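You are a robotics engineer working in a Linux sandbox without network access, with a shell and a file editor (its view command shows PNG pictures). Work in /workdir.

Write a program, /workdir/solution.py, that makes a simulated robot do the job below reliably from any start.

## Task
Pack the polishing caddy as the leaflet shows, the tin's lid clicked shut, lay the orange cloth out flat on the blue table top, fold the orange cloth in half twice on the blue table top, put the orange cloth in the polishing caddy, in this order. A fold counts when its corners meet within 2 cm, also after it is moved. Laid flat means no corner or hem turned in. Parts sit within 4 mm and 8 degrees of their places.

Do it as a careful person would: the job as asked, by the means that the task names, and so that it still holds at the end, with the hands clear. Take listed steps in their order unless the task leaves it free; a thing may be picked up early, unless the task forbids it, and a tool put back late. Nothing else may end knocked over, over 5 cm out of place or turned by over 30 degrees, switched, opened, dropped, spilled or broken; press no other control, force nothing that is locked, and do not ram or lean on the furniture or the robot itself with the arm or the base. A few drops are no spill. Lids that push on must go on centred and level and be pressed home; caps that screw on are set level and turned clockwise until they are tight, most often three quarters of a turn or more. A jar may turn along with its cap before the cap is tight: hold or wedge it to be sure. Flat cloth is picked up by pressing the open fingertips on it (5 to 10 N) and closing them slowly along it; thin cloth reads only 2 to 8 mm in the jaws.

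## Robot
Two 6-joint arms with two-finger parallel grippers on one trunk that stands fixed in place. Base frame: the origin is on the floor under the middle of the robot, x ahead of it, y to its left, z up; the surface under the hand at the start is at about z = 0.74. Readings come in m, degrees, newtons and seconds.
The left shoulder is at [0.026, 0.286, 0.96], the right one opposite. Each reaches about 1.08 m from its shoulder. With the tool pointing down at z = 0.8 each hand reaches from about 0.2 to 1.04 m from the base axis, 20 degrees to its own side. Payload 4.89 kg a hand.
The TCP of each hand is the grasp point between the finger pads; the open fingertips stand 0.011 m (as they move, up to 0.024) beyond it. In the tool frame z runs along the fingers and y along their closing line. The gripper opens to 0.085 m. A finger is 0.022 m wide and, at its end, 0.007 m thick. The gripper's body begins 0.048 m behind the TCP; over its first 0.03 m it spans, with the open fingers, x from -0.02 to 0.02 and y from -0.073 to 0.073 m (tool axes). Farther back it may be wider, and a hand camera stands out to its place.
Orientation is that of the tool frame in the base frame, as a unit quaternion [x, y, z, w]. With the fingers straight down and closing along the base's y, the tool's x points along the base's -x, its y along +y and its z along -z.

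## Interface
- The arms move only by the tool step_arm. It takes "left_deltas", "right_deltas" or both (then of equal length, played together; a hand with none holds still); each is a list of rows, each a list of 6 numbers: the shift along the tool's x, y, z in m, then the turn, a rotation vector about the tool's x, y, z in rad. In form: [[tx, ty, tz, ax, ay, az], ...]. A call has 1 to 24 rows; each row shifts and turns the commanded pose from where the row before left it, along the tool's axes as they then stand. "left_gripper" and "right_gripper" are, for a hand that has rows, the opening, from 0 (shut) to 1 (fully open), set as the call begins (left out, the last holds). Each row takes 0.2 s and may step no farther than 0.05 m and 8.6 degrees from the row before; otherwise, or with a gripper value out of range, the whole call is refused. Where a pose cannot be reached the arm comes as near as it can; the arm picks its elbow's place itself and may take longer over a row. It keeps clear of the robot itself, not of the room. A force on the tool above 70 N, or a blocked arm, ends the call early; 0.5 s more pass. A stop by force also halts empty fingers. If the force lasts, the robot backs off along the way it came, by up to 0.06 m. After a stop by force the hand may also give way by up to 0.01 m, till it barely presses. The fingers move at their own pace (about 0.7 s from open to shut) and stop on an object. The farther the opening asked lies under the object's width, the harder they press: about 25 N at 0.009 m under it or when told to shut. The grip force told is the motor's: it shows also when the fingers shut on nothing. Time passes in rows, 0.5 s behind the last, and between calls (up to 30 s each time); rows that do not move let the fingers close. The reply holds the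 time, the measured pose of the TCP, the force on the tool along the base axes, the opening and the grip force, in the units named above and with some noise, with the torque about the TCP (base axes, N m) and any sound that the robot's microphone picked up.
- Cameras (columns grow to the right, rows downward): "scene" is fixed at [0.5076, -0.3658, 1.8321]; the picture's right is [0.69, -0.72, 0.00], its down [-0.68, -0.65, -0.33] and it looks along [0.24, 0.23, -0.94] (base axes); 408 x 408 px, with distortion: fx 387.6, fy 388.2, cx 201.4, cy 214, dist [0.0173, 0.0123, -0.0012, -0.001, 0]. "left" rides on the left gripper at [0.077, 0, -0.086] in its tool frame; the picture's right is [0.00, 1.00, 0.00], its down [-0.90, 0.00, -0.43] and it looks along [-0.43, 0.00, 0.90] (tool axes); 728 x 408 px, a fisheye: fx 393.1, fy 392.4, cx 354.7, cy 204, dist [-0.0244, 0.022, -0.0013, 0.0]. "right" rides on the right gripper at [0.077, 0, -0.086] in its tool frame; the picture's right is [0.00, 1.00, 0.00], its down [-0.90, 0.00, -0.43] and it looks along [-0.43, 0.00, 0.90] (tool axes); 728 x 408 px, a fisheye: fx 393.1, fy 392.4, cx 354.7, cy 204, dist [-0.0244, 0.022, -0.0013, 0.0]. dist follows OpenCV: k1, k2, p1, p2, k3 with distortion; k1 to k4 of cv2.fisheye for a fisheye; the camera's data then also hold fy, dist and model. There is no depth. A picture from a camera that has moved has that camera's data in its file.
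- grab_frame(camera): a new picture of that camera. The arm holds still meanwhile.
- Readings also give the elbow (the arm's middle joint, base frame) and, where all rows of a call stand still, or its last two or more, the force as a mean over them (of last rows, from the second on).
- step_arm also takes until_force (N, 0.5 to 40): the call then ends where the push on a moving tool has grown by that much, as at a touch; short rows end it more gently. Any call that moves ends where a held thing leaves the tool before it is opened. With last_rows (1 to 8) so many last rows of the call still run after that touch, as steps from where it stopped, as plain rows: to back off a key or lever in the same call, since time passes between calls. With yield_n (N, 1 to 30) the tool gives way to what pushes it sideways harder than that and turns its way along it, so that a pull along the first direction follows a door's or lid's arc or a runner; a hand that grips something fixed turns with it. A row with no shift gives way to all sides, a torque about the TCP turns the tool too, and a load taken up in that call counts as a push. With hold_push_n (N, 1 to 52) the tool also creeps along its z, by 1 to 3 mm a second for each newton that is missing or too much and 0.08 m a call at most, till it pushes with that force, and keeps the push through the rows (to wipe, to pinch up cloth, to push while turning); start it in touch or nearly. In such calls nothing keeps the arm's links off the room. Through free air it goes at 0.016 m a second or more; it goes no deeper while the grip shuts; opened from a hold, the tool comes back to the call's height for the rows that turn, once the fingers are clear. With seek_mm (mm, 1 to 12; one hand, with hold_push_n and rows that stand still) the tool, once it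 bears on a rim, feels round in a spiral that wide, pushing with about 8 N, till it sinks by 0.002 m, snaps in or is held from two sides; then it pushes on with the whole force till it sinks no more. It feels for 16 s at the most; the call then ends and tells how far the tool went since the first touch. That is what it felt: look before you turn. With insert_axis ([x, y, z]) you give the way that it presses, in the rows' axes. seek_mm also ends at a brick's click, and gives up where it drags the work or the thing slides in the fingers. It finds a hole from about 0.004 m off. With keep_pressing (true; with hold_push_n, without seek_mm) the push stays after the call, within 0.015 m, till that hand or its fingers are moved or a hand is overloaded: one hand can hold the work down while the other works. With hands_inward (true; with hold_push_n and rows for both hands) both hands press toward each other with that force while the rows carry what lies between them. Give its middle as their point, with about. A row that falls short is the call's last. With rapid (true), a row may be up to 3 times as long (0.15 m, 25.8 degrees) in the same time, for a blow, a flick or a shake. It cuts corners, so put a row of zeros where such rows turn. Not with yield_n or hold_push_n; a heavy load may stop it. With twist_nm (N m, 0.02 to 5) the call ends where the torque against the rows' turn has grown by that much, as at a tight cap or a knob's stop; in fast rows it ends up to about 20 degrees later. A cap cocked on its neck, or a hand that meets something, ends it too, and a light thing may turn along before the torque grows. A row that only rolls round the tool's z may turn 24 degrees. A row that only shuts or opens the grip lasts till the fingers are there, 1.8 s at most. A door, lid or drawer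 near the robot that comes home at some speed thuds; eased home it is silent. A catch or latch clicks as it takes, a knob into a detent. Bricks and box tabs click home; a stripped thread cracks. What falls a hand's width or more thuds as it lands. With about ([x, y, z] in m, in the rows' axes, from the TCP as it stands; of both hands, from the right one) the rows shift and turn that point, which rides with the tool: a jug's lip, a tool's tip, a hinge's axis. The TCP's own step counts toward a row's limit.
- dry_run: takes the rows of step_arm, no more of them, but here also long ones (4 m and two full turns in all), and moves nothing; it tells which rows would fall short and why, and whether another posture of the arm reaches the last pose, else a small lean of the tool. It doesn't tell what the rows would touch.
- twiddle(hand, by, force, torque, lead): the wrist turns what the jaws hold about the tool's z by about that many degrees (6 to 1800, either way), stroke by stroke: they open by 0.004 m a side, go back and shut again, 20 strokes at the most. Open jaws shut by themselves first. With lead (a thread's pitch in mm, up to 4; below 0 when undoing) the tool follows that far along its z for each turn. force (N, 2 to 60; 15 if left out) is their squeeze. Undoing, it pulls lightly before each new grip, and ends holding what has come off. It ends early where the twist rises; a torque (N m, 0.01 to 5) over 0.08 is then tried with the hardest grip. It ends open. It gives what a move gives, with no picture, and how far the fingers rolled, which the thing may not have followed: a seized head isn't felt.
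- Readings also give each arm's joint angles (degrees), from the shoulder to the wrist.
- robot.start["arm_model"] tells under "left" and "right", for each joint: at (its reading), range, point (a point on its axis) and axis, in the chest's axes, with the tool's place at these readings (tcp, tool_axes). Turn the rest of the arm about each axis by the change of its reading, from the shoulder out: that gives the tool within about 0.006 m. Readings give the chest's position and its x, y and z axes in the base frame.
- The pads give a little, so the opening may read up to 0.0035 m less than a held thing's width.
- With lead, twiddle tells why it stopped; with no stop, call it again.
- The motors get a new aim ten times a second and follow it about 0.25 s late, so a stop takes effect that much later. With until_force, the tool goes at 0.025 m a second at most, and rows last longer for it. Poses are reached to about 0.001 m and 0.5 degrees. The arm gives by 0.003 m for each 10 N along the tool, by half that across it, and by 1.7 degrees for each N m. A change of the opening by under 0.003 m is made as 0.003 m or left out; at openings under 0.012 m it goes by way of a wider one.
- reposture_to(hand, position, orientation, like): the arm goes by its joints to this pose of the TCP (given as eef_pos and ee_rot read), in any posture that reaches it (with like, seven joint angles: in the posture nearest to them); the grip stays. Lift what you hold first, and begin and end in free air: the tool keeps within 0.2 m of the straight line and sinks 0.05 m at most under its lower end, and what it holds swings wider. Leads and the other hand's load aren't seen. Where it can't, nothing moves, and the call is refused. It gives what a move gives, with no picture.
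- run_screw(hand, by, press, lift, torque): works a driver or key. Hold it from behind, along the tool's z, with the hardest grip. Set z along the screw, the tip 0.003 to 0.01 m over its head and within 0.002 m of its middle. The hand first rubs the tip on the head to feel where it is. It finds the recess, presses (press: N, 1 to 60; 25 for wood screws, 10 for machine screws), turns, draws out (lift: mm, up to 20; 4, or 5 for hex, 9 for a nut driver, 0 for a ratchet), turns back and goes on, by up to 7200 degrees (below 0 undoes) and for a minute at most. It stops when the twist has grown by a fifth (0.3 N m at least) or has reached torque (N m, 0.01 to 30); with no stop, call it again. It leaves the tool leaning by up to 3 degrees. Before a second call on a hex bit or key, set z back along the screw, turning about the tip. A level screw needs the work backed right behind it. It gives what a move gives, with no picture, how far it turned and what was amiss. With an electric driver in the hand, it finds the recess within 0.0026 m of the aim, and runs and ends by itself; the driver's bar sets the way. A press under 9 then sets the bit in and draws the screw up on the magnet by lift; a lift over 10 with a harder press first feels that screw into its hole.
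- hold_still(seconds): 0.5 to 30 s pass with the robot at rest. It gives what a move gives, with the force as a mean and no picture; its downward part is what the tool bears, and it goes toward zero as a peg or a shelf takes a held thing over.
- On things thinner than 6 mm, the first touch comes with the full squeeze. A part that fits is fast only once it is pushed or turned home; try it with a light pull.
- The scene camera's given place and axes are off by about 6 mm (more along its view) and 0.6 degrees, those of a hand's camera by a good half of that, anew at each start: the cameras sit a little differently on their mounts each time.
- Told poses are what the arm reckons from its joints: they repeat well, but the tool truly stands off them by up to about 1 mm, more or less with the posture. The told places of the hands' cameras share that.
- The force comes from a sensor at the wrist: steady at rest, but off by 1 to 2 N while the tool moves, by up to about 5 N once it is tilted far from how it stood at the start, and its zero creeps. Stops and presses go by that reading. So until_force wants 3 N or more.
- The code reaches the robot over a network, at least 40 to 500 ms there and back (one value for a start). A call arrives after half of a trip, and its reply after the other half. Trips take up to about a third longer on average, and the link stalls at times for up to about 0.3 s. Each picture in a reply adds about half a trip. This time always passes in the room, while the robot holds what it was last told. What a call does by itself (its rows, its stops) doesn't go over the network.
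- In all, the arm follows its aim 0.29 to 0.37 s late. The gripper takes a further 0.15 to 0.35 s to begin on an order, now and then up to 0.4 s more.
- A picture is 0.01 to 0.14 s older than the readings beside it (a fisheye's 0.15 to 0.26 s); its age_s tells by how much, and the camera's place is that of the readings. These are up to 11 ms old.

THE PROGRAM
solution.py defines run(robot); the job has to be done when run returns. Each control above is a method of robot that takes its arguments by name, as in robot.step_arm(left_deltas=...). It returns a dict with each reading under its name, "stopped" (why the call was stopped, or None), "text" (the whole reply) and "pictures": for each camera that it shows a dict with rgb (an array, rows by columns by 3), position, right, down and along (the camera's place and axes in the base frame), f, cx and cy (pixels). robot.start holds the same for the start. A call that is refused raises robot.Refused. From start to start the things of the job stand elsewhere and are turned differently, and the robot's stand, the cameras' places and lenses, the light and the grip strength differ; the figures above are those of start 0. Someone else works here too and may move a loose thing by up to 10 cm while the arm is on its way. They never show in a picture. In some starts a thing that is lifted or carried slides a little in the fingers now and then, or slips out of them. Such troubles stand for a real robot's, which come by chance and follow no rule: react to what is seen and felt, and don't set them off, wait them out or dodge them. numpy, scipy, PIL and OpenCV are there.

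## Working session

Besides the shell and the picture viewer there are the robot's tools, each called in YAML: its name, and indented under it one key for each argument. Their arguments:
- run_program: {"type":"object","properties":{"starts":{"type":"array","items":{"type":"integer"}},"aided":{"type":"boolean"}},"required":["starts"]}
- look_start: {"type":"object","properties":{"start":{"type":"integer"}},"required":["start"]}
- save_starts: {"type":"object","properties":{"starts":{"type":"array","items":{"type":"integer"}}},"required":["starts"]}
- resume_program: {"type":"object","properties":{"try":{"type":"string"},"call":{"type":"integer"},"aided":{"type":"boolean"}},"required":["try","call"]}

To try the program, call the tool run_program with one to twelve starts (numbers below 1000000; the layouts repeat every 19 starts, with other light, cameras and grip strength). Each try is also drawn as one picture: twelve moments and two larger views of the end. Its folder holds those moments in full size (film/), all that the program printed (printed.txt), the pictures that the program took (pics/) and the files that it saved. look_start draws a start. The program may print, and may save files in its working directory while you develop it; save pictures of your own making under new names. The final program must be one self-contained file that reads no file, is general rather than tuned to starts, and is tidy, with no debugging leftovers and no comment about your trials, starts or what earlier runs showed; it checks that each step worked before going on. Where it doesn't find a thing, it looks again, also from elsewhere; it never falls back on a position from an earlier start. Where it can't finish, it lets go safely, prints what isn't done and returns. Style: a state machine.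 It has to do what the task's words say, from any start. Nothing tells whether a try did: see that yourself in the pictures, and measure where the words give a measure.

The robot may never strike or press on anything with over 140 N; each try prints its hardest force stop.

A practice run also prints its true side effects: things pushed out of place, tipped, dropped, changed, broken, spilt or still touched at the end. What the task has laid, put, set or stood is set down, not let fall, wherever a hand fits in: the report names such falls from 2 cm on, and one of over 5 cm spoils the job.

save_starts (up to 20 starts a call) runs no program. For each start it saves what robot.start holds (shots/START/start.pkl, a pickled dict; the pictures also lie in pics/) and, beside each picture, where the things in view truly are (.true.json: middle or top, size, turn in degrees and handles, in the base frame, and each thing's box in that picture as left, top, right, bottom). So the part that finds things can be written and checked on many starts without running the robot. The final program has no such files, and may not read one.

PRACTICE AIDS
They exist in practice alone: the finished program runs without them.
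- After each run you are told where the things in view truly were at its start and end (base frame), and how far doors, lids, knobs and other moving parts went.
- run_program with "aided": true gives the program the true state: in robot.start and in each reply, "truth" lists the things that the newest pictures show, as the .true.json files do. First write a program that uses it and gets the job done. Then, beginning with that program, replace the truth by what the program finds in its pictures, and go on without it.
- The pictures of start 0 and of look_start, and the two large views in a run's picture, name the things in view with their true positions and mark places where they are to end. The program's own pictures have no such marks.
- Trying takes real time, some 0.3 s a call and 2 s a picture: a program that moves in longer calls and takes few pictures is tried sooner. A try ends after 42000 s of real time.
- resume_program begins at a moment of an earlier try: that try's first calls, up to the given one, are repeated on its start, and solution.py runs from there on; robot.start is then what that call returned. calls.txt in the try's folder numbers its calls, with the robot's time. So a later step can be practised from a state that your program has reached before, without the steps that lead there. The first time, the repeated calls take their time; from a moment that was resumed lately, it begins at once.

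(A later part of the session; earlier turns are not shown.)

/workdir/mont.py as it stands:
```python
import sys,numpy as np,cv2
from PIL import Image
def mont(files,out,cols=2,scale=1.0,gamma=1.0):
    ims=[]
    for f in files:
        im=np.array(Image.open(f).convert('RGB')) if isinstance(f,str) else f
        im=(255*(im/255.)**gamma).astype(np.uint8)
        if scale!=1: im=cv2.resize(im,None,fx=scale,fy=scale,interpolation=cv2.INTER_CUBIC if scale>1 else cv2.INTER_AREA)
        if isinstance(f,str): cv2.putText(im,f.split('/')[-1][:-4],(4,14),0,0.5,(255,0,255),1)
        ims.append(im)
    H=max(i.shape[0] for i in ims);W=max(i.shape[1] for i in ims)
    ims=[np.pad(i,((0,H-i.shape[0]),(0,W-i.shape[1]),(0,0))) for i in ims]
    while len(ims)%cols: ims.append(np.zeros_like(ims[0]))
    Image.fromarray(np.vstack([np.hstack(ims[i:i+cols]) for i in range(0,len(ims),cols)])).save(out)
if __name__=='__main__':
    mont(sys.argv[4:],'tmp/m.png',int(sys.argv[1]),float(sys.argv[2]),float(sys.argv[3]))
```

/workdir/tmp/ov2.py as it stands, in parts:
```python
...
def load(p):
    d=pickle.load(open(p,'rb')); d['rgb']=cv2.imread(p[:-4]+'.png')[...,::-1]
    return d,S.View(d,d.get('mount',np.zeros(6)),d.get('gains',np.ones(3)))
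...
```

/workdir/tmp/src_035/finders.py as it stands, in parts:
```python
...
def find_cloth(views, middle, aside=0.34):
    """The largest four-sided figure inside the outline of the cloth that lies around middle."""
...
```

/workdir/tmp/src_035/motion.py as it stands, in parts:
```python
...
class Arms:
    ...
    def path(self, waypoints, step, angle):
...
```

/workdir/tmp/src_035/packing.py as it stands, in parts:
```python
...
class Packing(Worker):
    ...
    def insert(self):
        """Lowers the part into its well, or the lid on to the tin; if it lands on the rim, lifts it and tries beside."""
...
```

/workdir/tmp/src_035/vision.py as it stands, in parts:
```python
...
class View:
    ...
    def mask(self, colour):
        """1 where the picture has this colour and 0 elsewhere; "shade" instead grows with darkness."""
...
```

View /workdir/tmp/m.png

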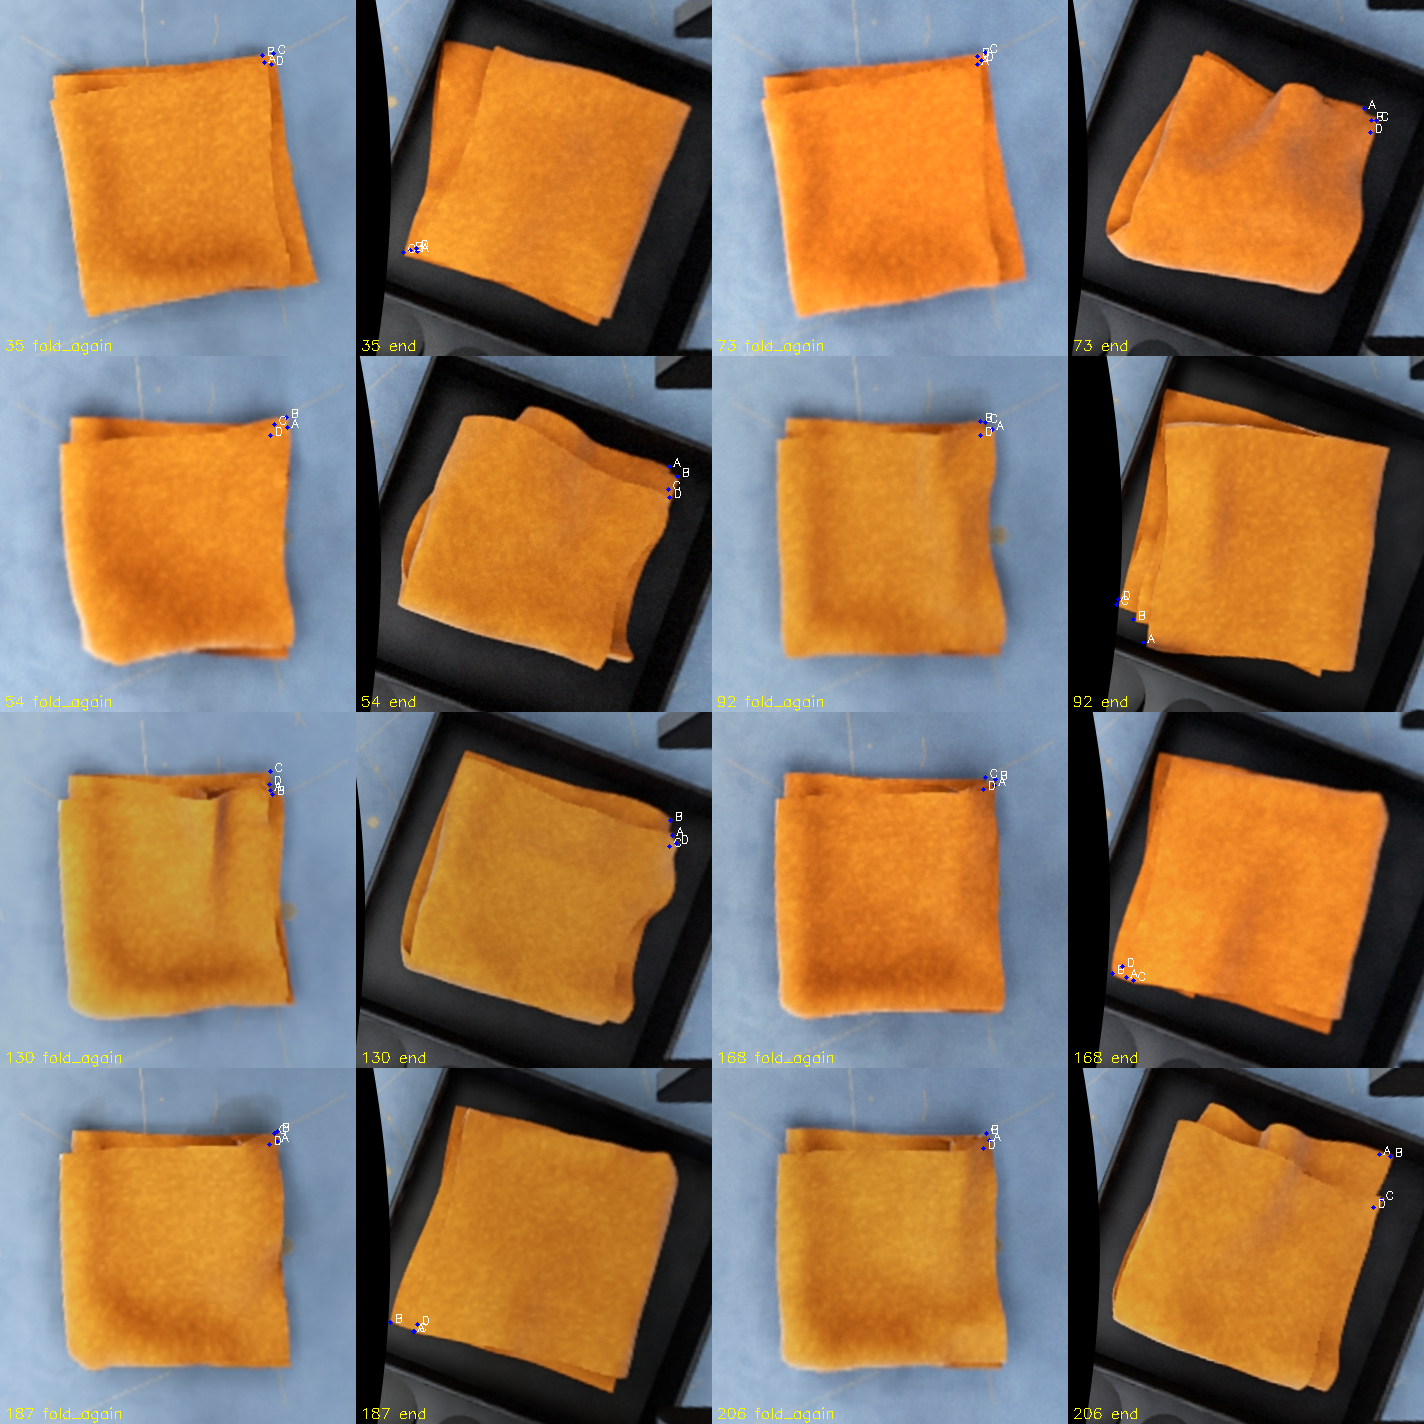

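```bash
cd /workdir && for s in 111 225 16; do echo "--- $s"; grep -E "^== |seen|CLOTH|hem_mid|TROUBLE|   err" runs/036_start$s/log.txt | cut -c1-190 | sed -n '4,24p'; done; python3 mont.py 2 1 1 runs/036_start16/p1[23]_*.png runs/036_start111/p1[456]_*.png runs/036_start225/p1[456]_*.png
```

```text
--- 111
   CLOTH own [[520, 133, 741], [546, -173, 747], [639, 113, 742], [827, 153, 741]] open 0.64 top 0.763 gap 430
== inspect_cloth  call 33
   seen [[548, -173], [832, 51], [824, 154], [521, 132]] area 0.0616 edge 0.4602 shape None
   err [[2.4, 0.3], [8.9, 1.8], [-2.6, 1.3], [1.4, -1.2]]
   CLOTH own [[520, 133, 741], [546, -173, 747], [639, 113, 742], [827, 153, 741]] open 0.64 top 0.763 gap 430
== spread  call 38
   seen [[798, -75], [798, 237], [494, 235], [489, -72]] area 0.0959 edge 0.4602 shape 0
   err [[-0.8, 1.5], [-0.8, -1.5], [1.7, -1.0], [0.2, 5.5]]
   CLOTH own [[489, -78, 741], [799, -77, 745], [799, 238, 741], [492, 236, 742]] open 0.99 top 0.752 gap 442
== fold_once  call 56
   . hem_middles [645.9, -74.6] [646.1, 238.1]
   seen [[817, 154], [495, 152], [490, -7], [805, -11]] area 0.0512 edge 0.4602 shape 1
   err [[3.2, 6.5], [-0.3, 6.0], [1.2, 3.0], [-1.8, 1.5]]
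   CLOTH own [[489, -10, 744], [488, -8, 747], [807, -13, 744], [805, -4, 742]] open 0.51 top 0.757 gap 319
== pull_strip  call 81
   seen [[756, 327], [460, 322], [453, 168], [744, 162]] area 0.0484 edge 0.4602 shape 1
   err [[1.7, 7.5], [18.2, 0.0], [13.7, 0.5], [-0.3, 1.5]]
   CLOTH own [[440, 166, 717], [439, 167, 718], [744, 160, 744], [743, 168, 742]] open 0.5 top 0.756 gap 306
== pull_strip  call 93
   seen [[736, 330], [465, 327], [456, 171], [724, 166]] area 0.0439 edge 0.4602 shape 1
   err [[2.2, 6.5], [12.7, 2.5], [4.7, 1.5], [-0.8, 2.0]]
--- 225
   CLOTH own [[520, 133, 741], [546, -174, 747], [639, 113, 742], [828, 153, 741]] open 0.64 top 0.763 gap 431
== inspect_cloth  call 33
   seen [[548, -172], [830, 50], [826, 152], [524, 134]] area 0.0616 edge 0.4599 shape None
   err [[2.1, 2.4], [7.1, 1.4], [-2.4, -0.6], [4.1, 1.4]]
   CLOTH own [[520, 133, 741], [546, -174, 747], [639, 113, 742], [828, 153, 741]] open 0.64 top 0.763 gap 431
== spread  call 38
   seen [[490, -75], [795, -75], [796, 238], [495, 237]] area 0.0955 edge 0.4599 shape 0
   err [[3.4, 1.5], [-3.1, 2.5], [-3.6, 0.0], [1.9, -0.5]]
   CLOTH own [[487, -77, 741], [798, -78, 741], [800, 238, 741], [493, 237, 743]] open 0.99 top 0.753 gap 444
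== fold_once  call 56
   . hem_middles [642.7, -77.0] [646.1, 238.3]
   seen [[811, -7], [817, 154], [496, 151], [493, -8]] area 0.051 edge 0.4599 shape 1
   err [[1.9, 4.0], [1.9, 5.5], [-1.1, 4.5], [1.9, 1.5]]
   CLOTH own [[491, -10, 742], [490, -9, 743], [809, -11, 749], [807, -3, 746]] open 0.52 top 0.757 gap 319
== pull_strip  call 81
   seen [[757, 324], [461, 321], [448, 163], [746, 160]] area 0.0489 edge 0.4599 shape 1
   err [[0.9, 6.5], [19.4, 1.5], [9.9, -1.0], [0.4, 2.0]]
   CLOTH own [[439, 163, 719], [438, 164, 721], [746, 158, 750], [744, 166, 746]] open 0.5 top 0.756 gap 309
== pull_strip  call 93
   seen [[458, 168], [727, 166], [737, 330], [463, 327]] area 0.0442 edge 0.4599 shape 1
   err [[9.4, -2.5], [-0.1, 2.0], [2.4, 6.5], [11.9, 2.5]]
--- 16
   CLOTH own [[520, 133, 741], [546, -173, 747], [639, 113, 742], [827, 153, 741]] open 0.64 top 0.763 gap 430
== inspect_cloth  call 33
   seen [[547, -173], [829, 50], [822, 152], [520, 130]] area 0.0612 edge 0.4599 shape None
   err [[1.4, -0.5], [6.4, 1.0], [-5.1, -1.0], [0.4, -3.5]]
   CLOTH own [[520, 133, 741], [546, -173, 747], [639, 113, 742], [827, 153, 741]] open 0.64 top 0.763 gap 430
== spread  call 38
   seen [[492, -75], [799, -69], [792, 240], [490, 234]] area 0.0945 edge 0.4599 shape 0
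   err [[1.9, 1.5], [0.4, 4.5], [-6.1, -1.5], [-0.6, -3.5]]
   CLOTH own [[490, -77, 741], [799, -74, 745], [798, 241, 741], [491, 237, 742]] open 0.98 top 0.752 gap 442
== fold_once  call 56
!! TROUBLE Trouble('the cloth is not where it was')
   seen [[492, -75], [799, -69], [792, 240], [490, 234]] area 0.0945 edge 0.4599 shape 0
   err [[1.9, 1.5], [0.4, 4.5], [-6.1, -1.5], [-0.6, -3.5]]
   CLOTH own [[490, -77, 741], [799, -74, 745], [798, 241, 741], [491, 237, 742]] open 0.98 top 0.752 gap 442
```

View /workdir/tmp/m.png

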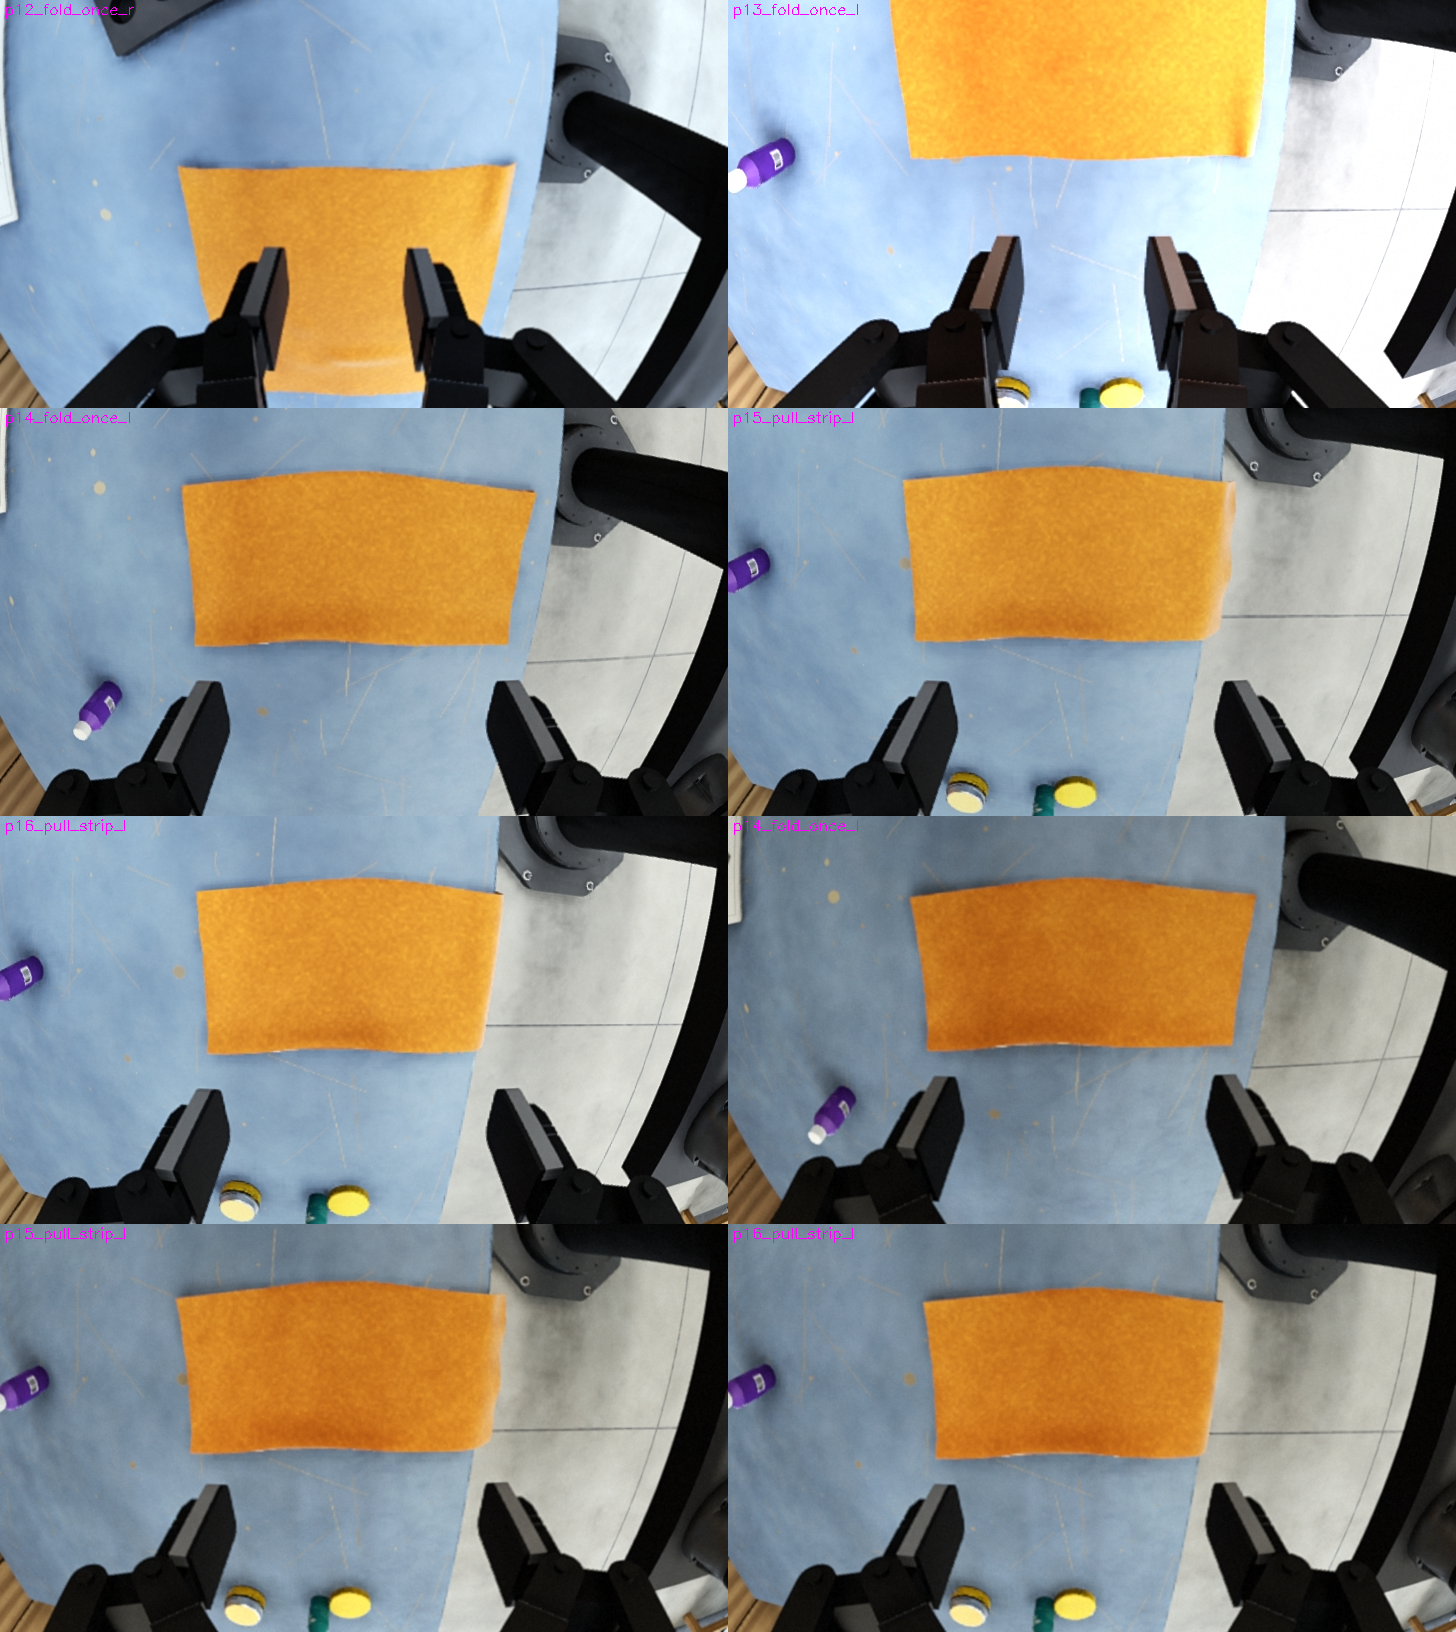

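```bash
cd /workdir && sed -n 1,56p src/vision.py; sed -n 97,135p src/vision.py; grep -n "Cloth = " -B3 -A62 src/finders.py
```

```text
# ---------------------------------------------------------------- pictures

TABLE_COLOUR = np.array([0.515, 0.61, 0.715])
# hue from, hue to, least and most saturation, least and most value
COLOURS = {"table": (198, 230, 0.11, 0.46, 0.27, 1), "cloth": (16, 47, 0.24, 1, 0.3, 1),
           "yellow": (41, 68, 0.11, 1, 0.25, 1), "gold": (28, 72, 0.09, 1, 0.15, 1),
           "red": (-18, 13, 0.42, 1, 0.08, 1), "purple": (248, 295, 0.38, 1, 0.08, 1), "teal": (165, 197, 0.42, 1, 0.08, 1),
           "white": (0, 360, 0, 0.12, 0.6, 1), "pale": (0, 360, 0, 0.14, 0.3, 1),
           "dark": (0, 360, 0, 0.6, 0, 0.27), "grey": (0, 360, 0, 0.2, 0, 0.48)}


def remap(image, pixels):
    pixels = np.asarray(pixels, np.float32)
    return cv2.remap(image, pixels[..., 0], pixels[..., 1], cv2.INTER_LINEAR)


def blur(image, width):
    return cv2.GaussianBlur(image, (0, 0), width)


def grow(mask, by):
    """Widens a mask by so many cells, or narrows it for a negative number."""
    disc = cv2.getStructuringElement(cv2.MORPH_ELLIPSE, (2 * abs(by) + 1,) * 2)
    return (cv2.dilate if by > 0 else cv2.erode)(mask.astype(np.uint8), disc) > 0


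def blobs(mask, least=1):
    """The connected parts of a mask, largest first."""
    _, labels, stats, _ = cv2.connectedComponentsWithStats(mask.astype(np.uint8))
    order = 1 + np.argsort(-stats[1:, cv2.CC_STAT_AREA])
    return [labels == k for k in order[:6] if stats[k, cv2.CC_STAT_AREA] >= least]


def filled(shape, pixels):
    """The mask of the convex hull of some pixels."""
    hull = cv2.convexHull(np.round(pixels).astype(np.int32))
    return cv2.fillConvexPoly(np.zeros(shape[:2], np.uint8), hull, 1) > 0


def cells(mask):
    return np.argwhere(mask)[:, ::-1]


def ground(x0, x1, y0, y1, size, z=TABLE):
    """A level grid of points; x runs along its rows."""
    x, y = np.meshgrid(np.arange(x0, x1, size), np.arange(y0, y1, size))
    return np.stack([x, y, np.full_like(x, z)], -1)


def spots(grid, places):
    """The points of a grid at these columns and rows."""
    return grid[0, 0] + np.pad(places, ((0, 0), (0, 1))) * (grid[0, 1, 0] - grid[0, 0, 0])


    def pixels(self, points):
        p = (points - self.origin) @ self.axes
        side = np.hypot(p[..., 0], p[..., 1]) + 1e-12
        return self.centre + self.focal * p[..., :2] * (self.bend(np.minimum(np.arctan2(side, p[..., 2]), 1.5)) / side)[..., None]

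    def on_plane(self, pixels, z=TABLE):
        q = (pixels - self.centre) / self.focal
        angle = bent = norm(q)[..., None] + 1e-12
        for _ in range(6):
            angle = angle + bent - self.bend(angle)
        ray = np.concatenate([q * np.sin(angle) / bent, np.cos(angle)], -1) @ self.axes.T
        return self.origin + ray * (z - self.origin[2]) / np.minimum(ray[..., 2:], -1e-6)

    def mask(self, colour):
        """1 where the picture has this colour and 0 elsewhere; "shade" instead grows with darkness."""
        if colour not in self.masks:
            hue, saturation, value = np.moveaxis(self.hsv, -1, 0)
            if colour == "shade":
                found = -3 * np.log(value + 0.04)
            elif colour == "black":
                found = np.maximum(self.mask("dark"), self.mask("grey"))
            else:
                h0, h1, s0, s1, v0, v1 = COLOURS[colour]
                found = ((hue - h0) % 360 <= h1 - h0) & (s0 <= saturation) & (saturation <= s1 + 1e-4) & (v0 <= value) & (value <= v1 + 1e-4)
            self.masks[colour] = found.astype(np.float32)
        return self.masks[colour]

    def sample(self, image, points):
        return remap(np.asarray(image, np.float32), self.pixels(points))

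    def sees(self, points):
        return self.sample(self.clear, points) > 0.99


def survey_map(views, colour, grid):
    """For each point of the grid, the share of the views seeing it in which it has this colour; nan if unseen."""
    seen = np.array([view.sees(grid) for view in views])
    votes = np.array([view.sample(view.mask(colour), grid) for view in views])
    return np.where(seen.any(0), (seen * votes).sum(0) / np.maximum(seen.sum(0), 1), np.nan)
17-TWIN = {TIN: LID, LID: TIN}       # these two look alike from above
18-NOTHING = Fit(np.zeros(3), np.eye(3), 0.0, 0)
19-# corners: run anticlockwise; exact: the same, where the hems' lines cross; whole: none of the cloth is out of sight
20:Cloth = namedtuple("Cloth", "corners exact area whole")
21-
22-
23-def body(name, place):
24-    return place.origin + np.vstack([piece.points for piece in SHAPES[name]]) @ place.frame.T
25-
26-
27-def upright(place):
28-    return place.frame[2, 2] > 0.98
29-
30-
31-def sure(found, share=0.6):
32-    return found.share > share and found.count >= 15
33-
34-
35-def find_edge(views):
36-    """The x of the table's front edge, from cameras that stand over the table."""
37-    grid, votes = ground(0.2, 0.7, -0.5, 0.5, 0.002), 0
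38-    xs = grid[0, :, 0]
39-    for view in views:
40-        top = view.sample(view.mask("table"), grid) > 0.5
41-        floor = view.sees(grid) & ~grow(top, 1)
42-        votes += (np.roll(top, -3, 1) & np.roll(floor, 3, 1)).sum(0) * (xs < view.origin[0] - 0.02)
43-    if votes.max() < 100:
44-        raise Trouble("the table's edge is not in sight")
45-    near = (votes > votes.max() / 2) & (abs(xs - xs[votes.argmax()]) < 0.012)
46-    return np.average(xs[near], weights=votes[near])
47-
48-
49-def find_leaflet(views, edge):
50-    """Posts that stand for the leaflet, which leans back from its lower edge."""
51-    grid = ground(edge + 0.2, edge + 0.74, -0.58, 0.45, 0.005)
52-    paper = blobs(grow(grow(survey_map(views, "white", grid) > 0.6, 1), -1), 150)
53-    if not paper:
54-        return np.zeros((0, 4))
55-    corners = spots(grid, cv2.approxPolyDP(cv2.convexHull(cells(np.any(paper, 0)).astype(np.float32)), 2.0, True)[:, 0])
56-    a, b = max(zip(corners, np.roll(corners, -1, 0)), key=lambda side: side[0][1] - side[1][1])
57-    half = max(0.42 - norm(a - b) / 2, 0.21)
58-    sheet = [outline(rectangle(near, 0.19 - near, -half, half, z), 0.03) for near, z in ((0.0, 0.06), (0.03, 0.15), (0.06, 0.265))]
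59-    return as_posts(np.vstack(sheet) @ turn(heading(a - b) - 90).T + (a + b) / 2, 0.01)
60-
61-
62-def fit_caddy(views, guess, packed, loose=0.004, spans=(8, 4, 2, 2)):
63-    boxes = [Piece(box_points([-0.11, 0.11], ys, [0.0, top - TABLE]), "shade", True)
64-             for ys, top in (([-0.1405, 0.0705], RIM), ([0.0705, 0.1405], BLOCK))]
65-    wells = [turned_piece([(part.width / 2 + 0.001, BLOCK - TABLE)], "shade", False, (part.well, WELL_ROW, 0.0))
66-             for name, part in PARTS.items() if name != LID and name not in packed]
67-    return fit(views, boxes + wells, at(guess, TABLE), turn(guess[2]), [loose, loose, 0, 0, 0, loose * 400], spans)
68-
69-
70-def find_caddy(views, edge, packed, known=None):
71-    """Looks for a dark oblong on the table; its wells, or how it stood before, tell which end is which."""
72-    size, best = 0.006, (0, None)
73-    grid, around = ground(edge - 0.1, edge + 0.75, -0.9, 0.35, size, TABLE + 0.015), ground(-0.18, 0.181, -0.18, 0.181, size)
74-    dark = np.nan_to_num(survey_map(views, "black", grid) - survey_map(views, "table", grid)) * (grid[..., 0] > edge)
75-    for yaw in np.arange(0, 180, 4) if known is None else known[2] + np.arange(-36, 37, 4):
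76-        outside = (abs(around @ turn(yaw))[..., :2] - [0.11, 0.14]).max(-1)
77-        score = cv2.filter2D(dark, -1, np.where(outside < 0, 1.0, -1.0 * (outside < 0.025)), borderType=cv2.BORDER_CONSTANT)
78-        if score.max() > best[0]:
79-            best = score.max(), at(grid.reshape(-1, 3)[score.argmax()], yaw)
80-    if best[1] is None:
81-        return NOTHING
82-    guess = best[1]
```

```bash
cd /workdir && for s in 35 54 73 92 130 149 168 187 206; do echo "--- $s"; awk '/^== fold_again/{exit} /CLOTH/{l=$0} END{print l}' runs/036_start$s/log.txt | cut -c1-120; awk '/^== fold_again/{f=1} f&&/^  c own/{n++; if(n==3||n==4||n==9)print} f&&/SNAP turn(12|18|24)/{print} /FOLD2/{print; exit}' runs/036_start$s/log.txt | cut -c1-120; done
```

```text
--- 35
   CLOTH own [[438, 168, 721], [437, 168, 724], [746, 162, 743], [745, 170, 741]] open 0.52 top 0.756 gap 309
  c own [[440, 185, 721], [439, 182, 723], [746, 162, 743], [745, 170, 741]] open 0.52 top 0.756 gap 308
  c own [[438, 187, 751], [439, 183, 752], [746, 162, 743], [745, 170, 741]] open 0.52 top 0.765 gap 309
  c own [[433, 181, 754], [432, 175, 759], [746, 162, 743], [745, 170, 741]] open 0.51 top 0.759 gap 314
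   SNAP turn12 own [[586, 182, 854], [586, 175, 858], [747, 162, 743], [746, 171, 741]] open 0.34 top 0.858 gap 198
   SNAP turn18 own [[679, 178, 797], [678, 171, 801], [747, 162, 743], [746, 171, 741]] open 0.29 top 0.801 gap 90
   SNAP turn24 own [[740, 173, 759], [736, 166, 763], [747, 157, 743], [746, 166, 741]] open 0.27 top 0.768 gap 24
   FOLD2 own [[740, 164, 746], [739, 159, 745], [747, 158, 743], [746, 166, 741]] open 0.27 top 0.763 gap 10
--- 54
   CLOTH own [[440, 166, 726], [438, 165, 731], [750, 161, 744], [747, 168, 742]] open 0.51 top 0.756 gap 312
  c own [[440, 173, 726], [438, 169, 729], [750, 161, 744], [747, 168, 742]] open 0.51 top 0.756 gap 312
  c own [[437, 173, 761], [436, 170, 763], [750, 161, 744], [747, 168, 742]] open 0.51 top 0.765 gap 314
  c own [[434, 179, 754], [436, 170, 761], [750, 161, 744], [747, 168, 742]] open 0.51 top 0.761 gap 316
   SNAP turn12 own [[595, 182, 859], [596, 171, 862], [752, 161, 744], [749, 169, 742]] open 0.33 top 0.862 gap 195
   SNAP turn18 own [[695, 179, 802], [692, 167, 804], [753, 161, 744], [750, 169, 742]] open 0.29 top 0.804 gap 85
   SNAP turn24 own [[760, 171, 761], [753, 162, 767], [751, 160, 743], [748, 168, 741]] open 0.25 top 0.78 gap 27
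   FOLD2 own [[760, 162, 744], [759, 155, 745], [751, 160, 743], [748, 168, 741]] open 0.26 top 0.78 gap 17
--- 73
   CLOTH own [[438, 166, 721], [437, 165, 723], [746, 160, 745], [744, 169, 743]] open 0.51 top 0.756 gap 309
  c own [[438, 177, 722], [437, 175, 723], [746, 160, 745], [744, 169, 743]] open 0.51 top 0.756 gap 310
  c own [[439, 182, 757], [437, 175, 754], [746, 160, 745], [744, 169, 743]] open 0.51 top 0.765 gap 309
  c own [[433, 177, 753], [431, 171, 758], [746, 160, 745], [744, 169, 743]] open 0.51 top 0.758 gap 315
   SNAP turn12 own [[584, 179, 853], [585, 172, 857], [746, 160, 745], [744, 169, 743]] open 0.34 top 0.857 gap 196
   SNAP turn18 own [[677, 177, 798], [676, 169, 801], [746, 160, 745], [744, 169, 743]] open 0.3 top 0.801 gap 90
   SNAP turn24 own [[738, 173, 760], [734, 166, 764], [745, 155, 744], [745, 164, 742]] open 0.27 top 0.767 gap 25
   FOLD2 own [[741, 166, 746], [741, 161, 744], [747, 158, 743], [745, 164, 741]] open 0.27 top 0.762 gap 10
--- 92
   CLOTH own [[438, 166, 719], [438, 165, 722], [746, 160, 744], [744, 169, 742]] open 0.51 top 0.756 gap 309
  c own [[438, 178, 720], [438, 176, 721], [746, 160, 744], [744, 169, 742]] open 0.51 top 0.756 gap 309
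  c own [[438, 185, 753], [438, 177, 751], [746, 160, 744], [744, 169, 742]] open 0.5 top 0.763 gap 309
  c own [[434, 177, 751], [435, 170, 757], [746, 160, 744], [744, 169, 742]] open 0.5 top 0.758 gap 312
   SNAP turn12 own [[586, 180, 896], [587, 170, 898], [746, 160, 744], [744, 169, 742]] open 0.28 top 0.898 gap 221
   SNAP turn18 own [[694, 176, 857], [691, 166, 859], [747, 160, 743], [744, 169, 742]] open 0.25 top 0.859 gap 128
   SNAP turn24 own [[741, 172, 758], [734, 164, 763], [745, 160, 743], [743, 169, 741]] open 0.25 top 0.767 gap 24
   FOLD2 own [[750, 164, 749], [741, 158, 752], [746, 160, 743], [743, 169, 741]] open 0.25 top 0.763 gap 15
--- 130
   CLOTH own [[439, 148, 718], [438, 147, 720], [745, 141, 744], [744, 151, 742]] open 0.51 top 0.756 gap 307
  c own [[441, 166, 719], [440, 165, 721], [745, 141, 744], [745, 151, 742]] open 0.51 top 0.756 gap 306
  c own [[440, 168, 749], [440, 164, 751], [745, 141, 744], [745, 151, 742]] open 0.51 top 0.765 gap 306
  c own [[438, 166, 751], [444, 163, 751], [745, 141, 744], [745, 151, 742]] open 0.51 top 0.761 gap 308
   SNAP turn12 own [[584, 164, 892], [584, 158, 888], [742, 141, 744], [742, 151, 742]] open 0.3 top 0.9 gap 218
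   SNAP turn18 own [[689, 161, 854], [685, 155, 851], [742, 141, 744], [742, 150, 742]] open 0.27 top 0.861 gap 124
   SNAP turn24 own [[734, 159, 756], [726, 155, 758], [742, 141, 742], [742, 150, 741]] open 0.26 top 0.77 gap 26
   FOLD2 own [[741, 154, 747], [741, 156, 754], [742, 141, 743], [742, 150, 741]] open 0.27 top 0.769 gap 18
--- 149
   CLOTH own [[439, 166, 724], [436, 167, 728], [747, 161, 745], [746, 169, 743]] open 0.52 top 0.756 gap 311
  c own [[440, 179, 724], [437, 176, 726], [747, 161, 745], [746, 169, 743]] open 0.52 top 0.756 gap 310
  c own [[437, 179, 761], [434, 174, 765], [747, 161, 745], [746, 169, 743]] open 0.52 top 0.765 gap 313
  c own [[434, 178, 755], [433, 173, 760], [747, 161, 745], [746, 169, 743]] open 0.51 top 0.76 gap 314
   SNAP turn12 own [[588, 180, 902], [589, 173, 905], [747, 161, 744], [747, 169, 742]] open 0.29 top 0.905 gap 227
   SNAP turn18 own [[698, 176, 863], [697, 169, 865], [749, 161, 744], [748, 169, 742]] open 0.24 top 0.865 gap 133
   SNAP turn24 own [[746, 170, 764], [742, 164, 768], [749, 163, 744], [748, 169, 742]] open 0.23 top 0.781 gap 27
   FOLD2 own [[766, 158, 741], [754, 157, 746], [750, 161, 742], [748, 168, 741]] open 0.25 top 0.781 gap 20
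--- 168
   CLOTH own [[440, 166, 727], [437, 165, 730], [749, 159, 743], [748, 169, 742]] open 0.51 top 0.756 gap 312
  c own [[440, 169, 727], [437, 166, 729], [749, 159, 743], [748, 169, 742]] open 0.51 top 0.756 gap 312
  c own [[438, 171, 759], [436, 170, 763], [749, 159, 743], [748, 169, 742]] open 0.5 top 0.763 gap 313
  c own [[436, 175, 754], [435, 169, 759], [749, 159, 743], [748, 169, 742]] open 0.5 top 0.759 gap 314
   SNAP turn12 own [[589, 176, 898], [589, 169, 901], [749, 159, 743], [748, 169, 742]] open 0.29 top 0.901 gap 225
   SNAP turn18 own [[684, 173, 847], [682, 166, 849], [750, 159, 743], [748, 169, 742]] open 0.27 top 0.849 gap 126
   SNAP turn24 own [[745, 169, 762], [741, 162, 766], [751, 160, 744], [750, 169, 742]] open 0.25 top 0.772 gap 26
   FOLD2 own [[755, 164, 749], [756, 160, 747], [750, 159, 743], [749, 168, 741]] open 0.25 top 0.772 gap 12
--- 187
   CLOTH own [[438, 167, 722], [437, 168, 725], [747, 160, 743], [744, 168, 741]] open 0.52 top 0.756 gap 310
  c own [[439, 186, 722], [439, 184, 724], [747, 160, 743], [744, 168, 741]] open 0.51 top 0.756 gap 309
  c own [[439, 189, 755], [439, 183, 755], [747, 160, 743], [744, 168, 741]] open 0.51 top 0.768 gap 309
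  c own [[433, 187, 753], [432, 175, 762], [747, 160, 743], [744, 168, 741]] open 0.51 top 0.762 gap 315
   SNAP turn12 own [[587, 189, 900], [587, 175, 907], [747, 160, 743], [744, 168, 741]] open 0.29 top 0.907 gap 229
   SNAP turn18 own [[682, 184, 847], [680, 170, 853], [747, 160, 743], [744, 168, 741]] open 0.27 top 0.853 gap 129
   SNAP turn24 own [[744, 177, 759], [739, 165, 768], [748, 160, 743], [745, 168, 741]] open 0.25 top 0.768 gap 27
   FOLD2 own [[749, 165, 748], [749, 158, 748], [748, 160, 743], [745, 168, 741]] open 0.26 top 0.763 gap 12
--- 206
   CLOTH own [[440, 166, 727], [437, 166, 730], [750, 161, 743], [748, 171, 742]] open 0.51 top 0.756 gap 313
  c own [[440, 171, 727], [437, 168, 730], [750, 161, 743], [748, 171, 742]] open 0.51 top 0.756 gap 313
  c own [[438, 172, 759], [436, 171, 763], [750, 161, 743], [748, 171, 742]] open 0.51 top 0.763 gap 314
  c own [[437, 177, 755], [435, 172, 760], [750, 161, 743], [748, 171, 742]] open 0.51 top 0.76 gap 315
   SNAP turn12 own [[587, 176, 898], [588, 169, 900], [750, 161, 743], [748, 171, 741]] open 0.29 top 0.9 gap 225
   SNAP turn18 own [[681, 174, 847], [680, 167, 848], [750, 161, 743], [748, 171, 741]] open 0.26 top 0.848 gap 126
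   SNAP turn24 own [[742, 170, 764], [738, 164, 767], [752, 162, 744], [750, 172, 742]] open 0.25 top 0.774 gap 28
   FOLD2 own [[753, 166, 744], [750, 161, 746], [751, 161, 743], [749, 172, 741]] open 0.25 top 0.774 gap 12
```

```bash
cd /workdir && python3 - <<'E'
import glob,cv2,numpy as np
rows=[]
for s in (35,168,187):
    ims=[]
    for t in 'hang lay0 lay3 lay6 lay9 lay12 lay15 layout'.split():
        im=cv2.imread(glob.glob(f'runs/036_start{s}/p*_{t}_l.png')[0])[::-1,::-1][100:408,190:560].copy(); cv2.putText(im,f'{s} {t}',(4,300),0,.5,(255,0,255),1); ims.append(im)
    rows+= [np.hstack(ims[:4]),np.hstack(ims[4:])]
cv2.imwrite('tmp/m.png',np.vstack(rows))
E
```

```text
(no output)
```

View /workdir/tmp/m.png

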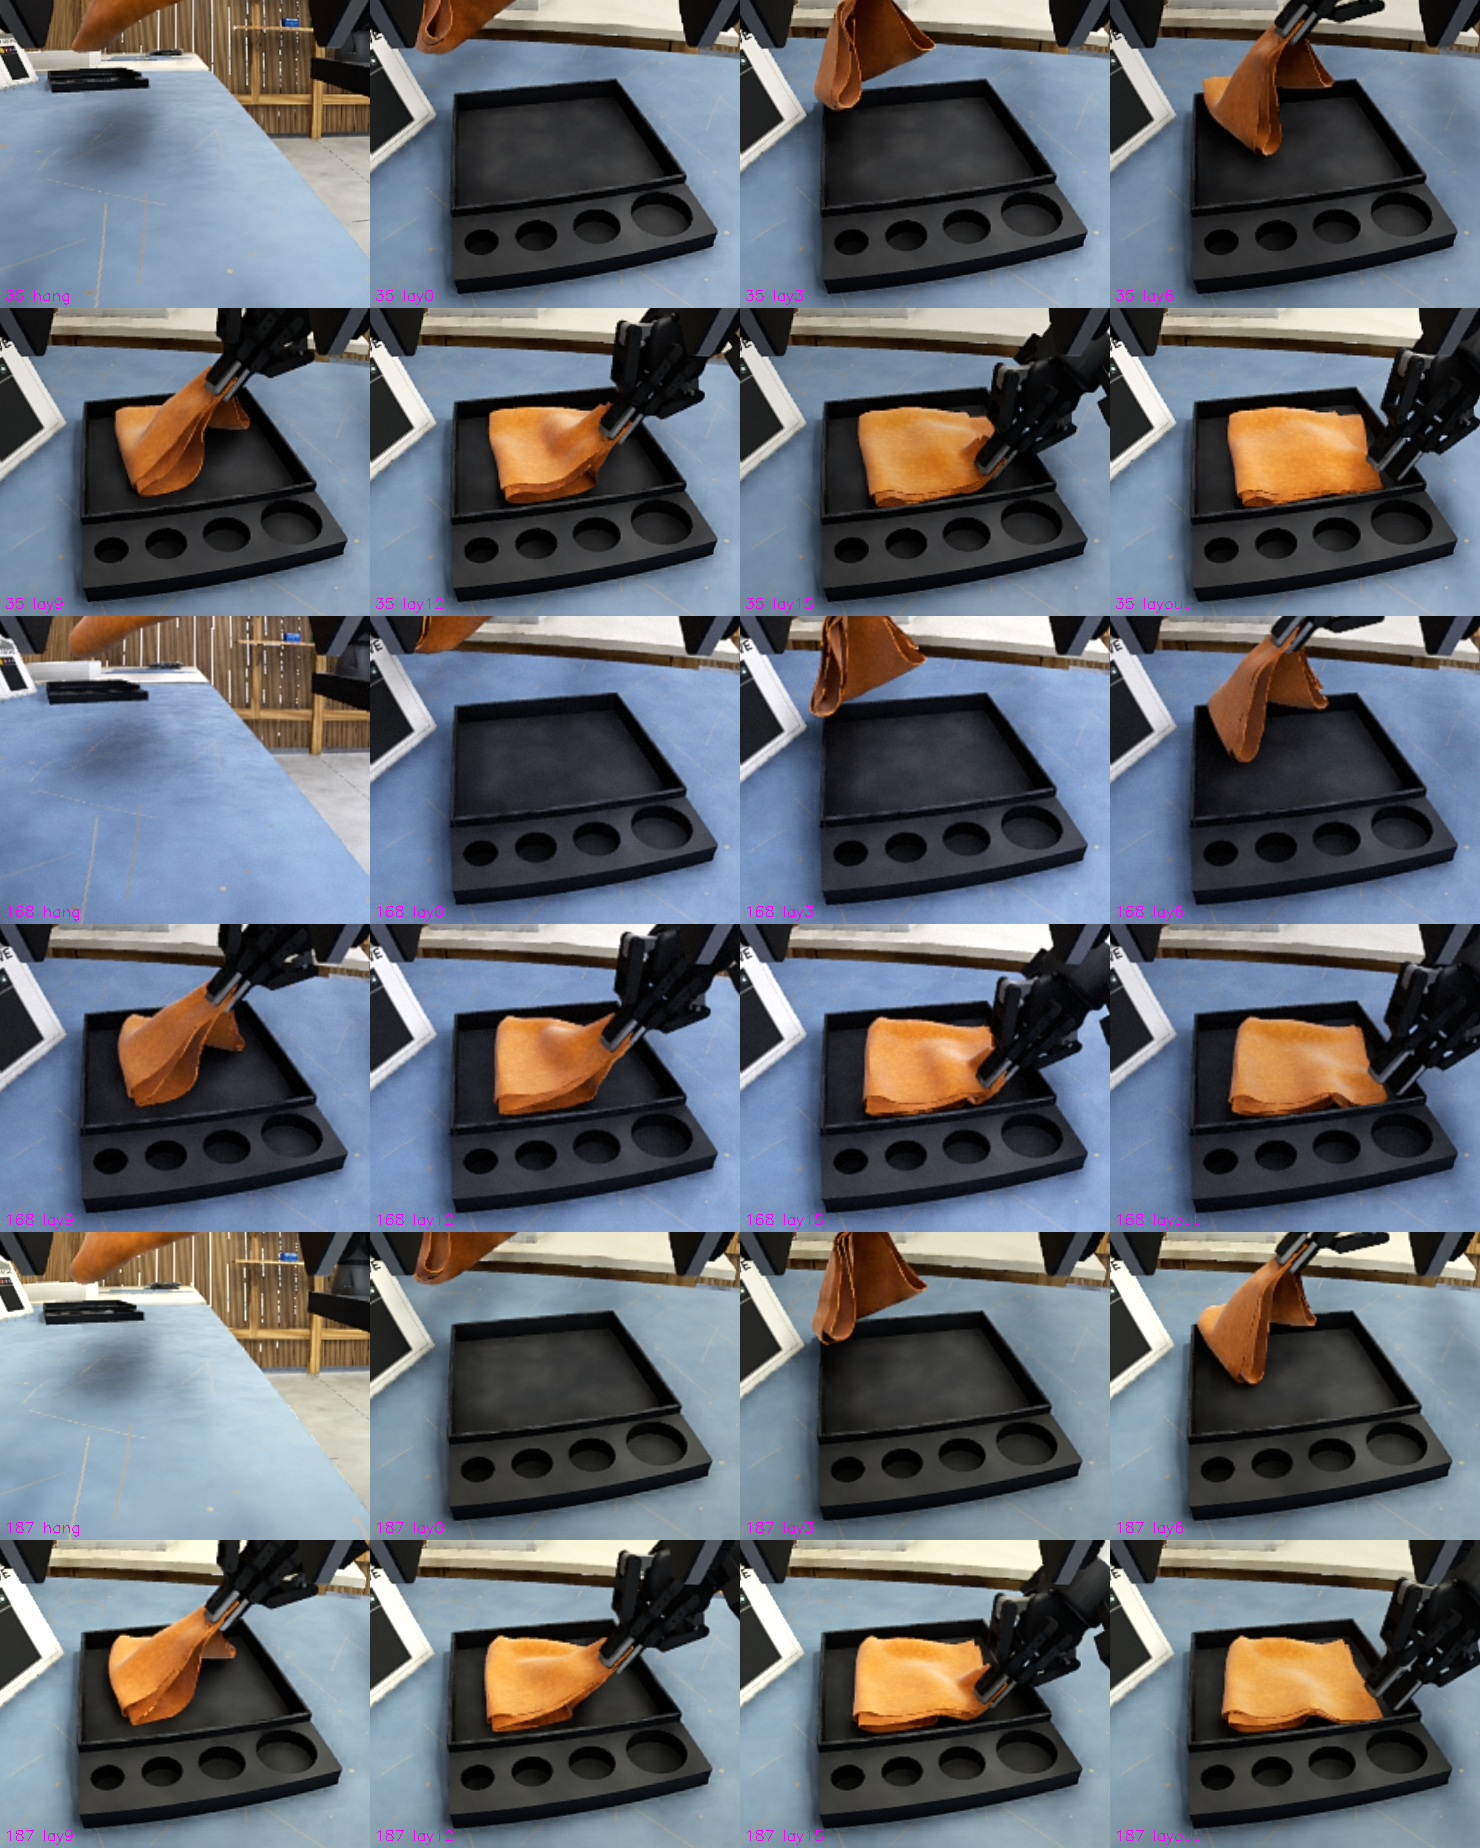

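```bash
cd /workdir && grep -n "^def hem_crossing" -A70 src/finders.py; python3 - <<'E'
import sys; sys.path.insert(0,'tmp'); from ov2 import *
d,v=load('runs/036_start16/p13_fold_once_l.pkl'); print(d['gains'])
print(v.hsv[20:160:20,200:520:60].round(2).reshape(-1,3)[:20].tolist())
r=d['reading']; 
c=S.find_cloth([v],np.array([.645,.238,.743])); print(c)
cv2.imwrite('tmp/m.png',np.hstack([v.mask('cloth')*255,v.mask('table')*255]))
E
```

```text
150:def hem_crossing(rim, corner, *neighbours):
151-    """Where the lines through the outline on either side of a corner cross."""
152-    normals, offsets = [], []
153-    for way in (unit(other - corner) for other in neighbours):
154-        along, aside = (rim - corner) @ way, (rim - corner) @ np.cross(Z, way)
155-        near = (along > 0.01) & (along < 0.07) & (abs(aside) < np.minimum(0.8 * along, 0.012))
156-        slope, offset = np.polyfit(along[near], aside[near], 1) if near.sum() > 15 else (0.0, 0.0)
157-        normals.append(np.cross(Z, way) - slope * way)
158-        offsets.append(offset)
159-    return corner + np.linalg.lstsq(normals, offsets, rcond=0.2)[0]
160-
161-
162-def find_cloth(views, middle, aside=0.34):
163-    """The largest four-sided figure inside the outline of the cloth that lies around middle."""
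164-    size = 0.0015
165-    grid = ground(middle[0] - 0.34, middle[0] + 0.34, middle[1] - aside, middle[1] + aside, size, TABLE + 0.003)
166-    share = survey_map(views, "cloth", grid)
167-    found = blobs(grow(grow(share > 0.5, -1), 1), 3000)
168-    if not found:
169-        return None
170-    rim = max(cv2.findContours(found[0].astype(np.uint8), cv2.RETR_EXTERNAL, cv2.CHAIN_APPROX_NONE)[0], key=len)
171-    hull = cv2.approxPolyDP(cv2.convexHull(rim), 0.7, True)[:, 0].astype(np.float32)
172-    best = max(combinations(hull, 4), key=lambda four: cv2.contourArea(np.array(four)), default=None)
173-    if best is None:
174-        return None
175-    corners = spots(grid, best)
176-    exact = np.array([hem_crossing(spots(grid, rim[:, 0]), corners[k], corners[k - 1], corners[k - 3]) for k in range(4)])
177-    whole = not (grow(found[0], 3) & np.pad(np.isnan(share[1:-1, 1:-1]), 1, constant_values=True)).any()
178-    return Cloth(corners, exact, cv2.contourArea(rim) * size ** 2, whole)
[0.69791548 0.71868975 0.73351053]
[[40.900001525878906, 0.7300000190734863, 0.699999988079071], [37.06999969482422, 0.7599999904632568, 0.699999988079071], [37.369998931884766, 0.7599999904632568, 0.699999988079071], [42.04999923706055, 0.7200000286102295, 0.699999988079071], [45.11000061035156, 0.699999988079071, 0.699999988079071], [50.95000076293945, 0.6600000262260437, 0.699999988079071], [41.310001373291016, 0.7200000286102295, 0.699999988079071], [38.0, 0.75, 0.699999988079071], [36.689998626708984, 0.7699999809265137, 0.699999988079071], [40.709999084472656, 0.7300000190734863, 0.699999988079071], [50.75, 0.6700000166893005, 0.699999988079071], [51.70000076293945, 0.6499999761581421, 0.6899999976158142], [41.70000076293945, 0.7200000286102295, 0.699999988079071], [36.189998626708984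, 0.7599999904632568, 0.699999988079071], [35.459999084472656, 0.7799999713897705, 0.699999988079071], [39.68000030517578, 0.7400000095367432, 0.699999988079071], [48.58000183105469, 0.6700000166893005, 0.699999988079071], [50.84000015258789, 0.6600000262260437, 0.6899999976158142], [41.720001220703125, 0.7099999785423279, 0.699999988079071], [37.779998779296875, 0.7599999904632568, 0.699999988079071]]
Cloth(corners=array([[0.8015, 0.102 , 0.743 ],
       [0.7895, 0.24  , 0.743 ],
       [0.557 , 0.2415, 0.743 ],
       [0.566 , 0.1125, 0.743 ]]), exact=array([[0.80124126, 0.10131219, 0.743     ],
       [0.79565911, 0.24201318, 0.743     ],
       [0.55881957, 0.23572583, 0.743     ],
       [0.57289145, 0.11461816, 0.743     ]]), area=0.02892375, whole=False)[ WARN:0@0.275] global loadsave.cpp:1063 imwrite_ Unsupported depth image for selected encoder is fallbacked to CV_8U.
```

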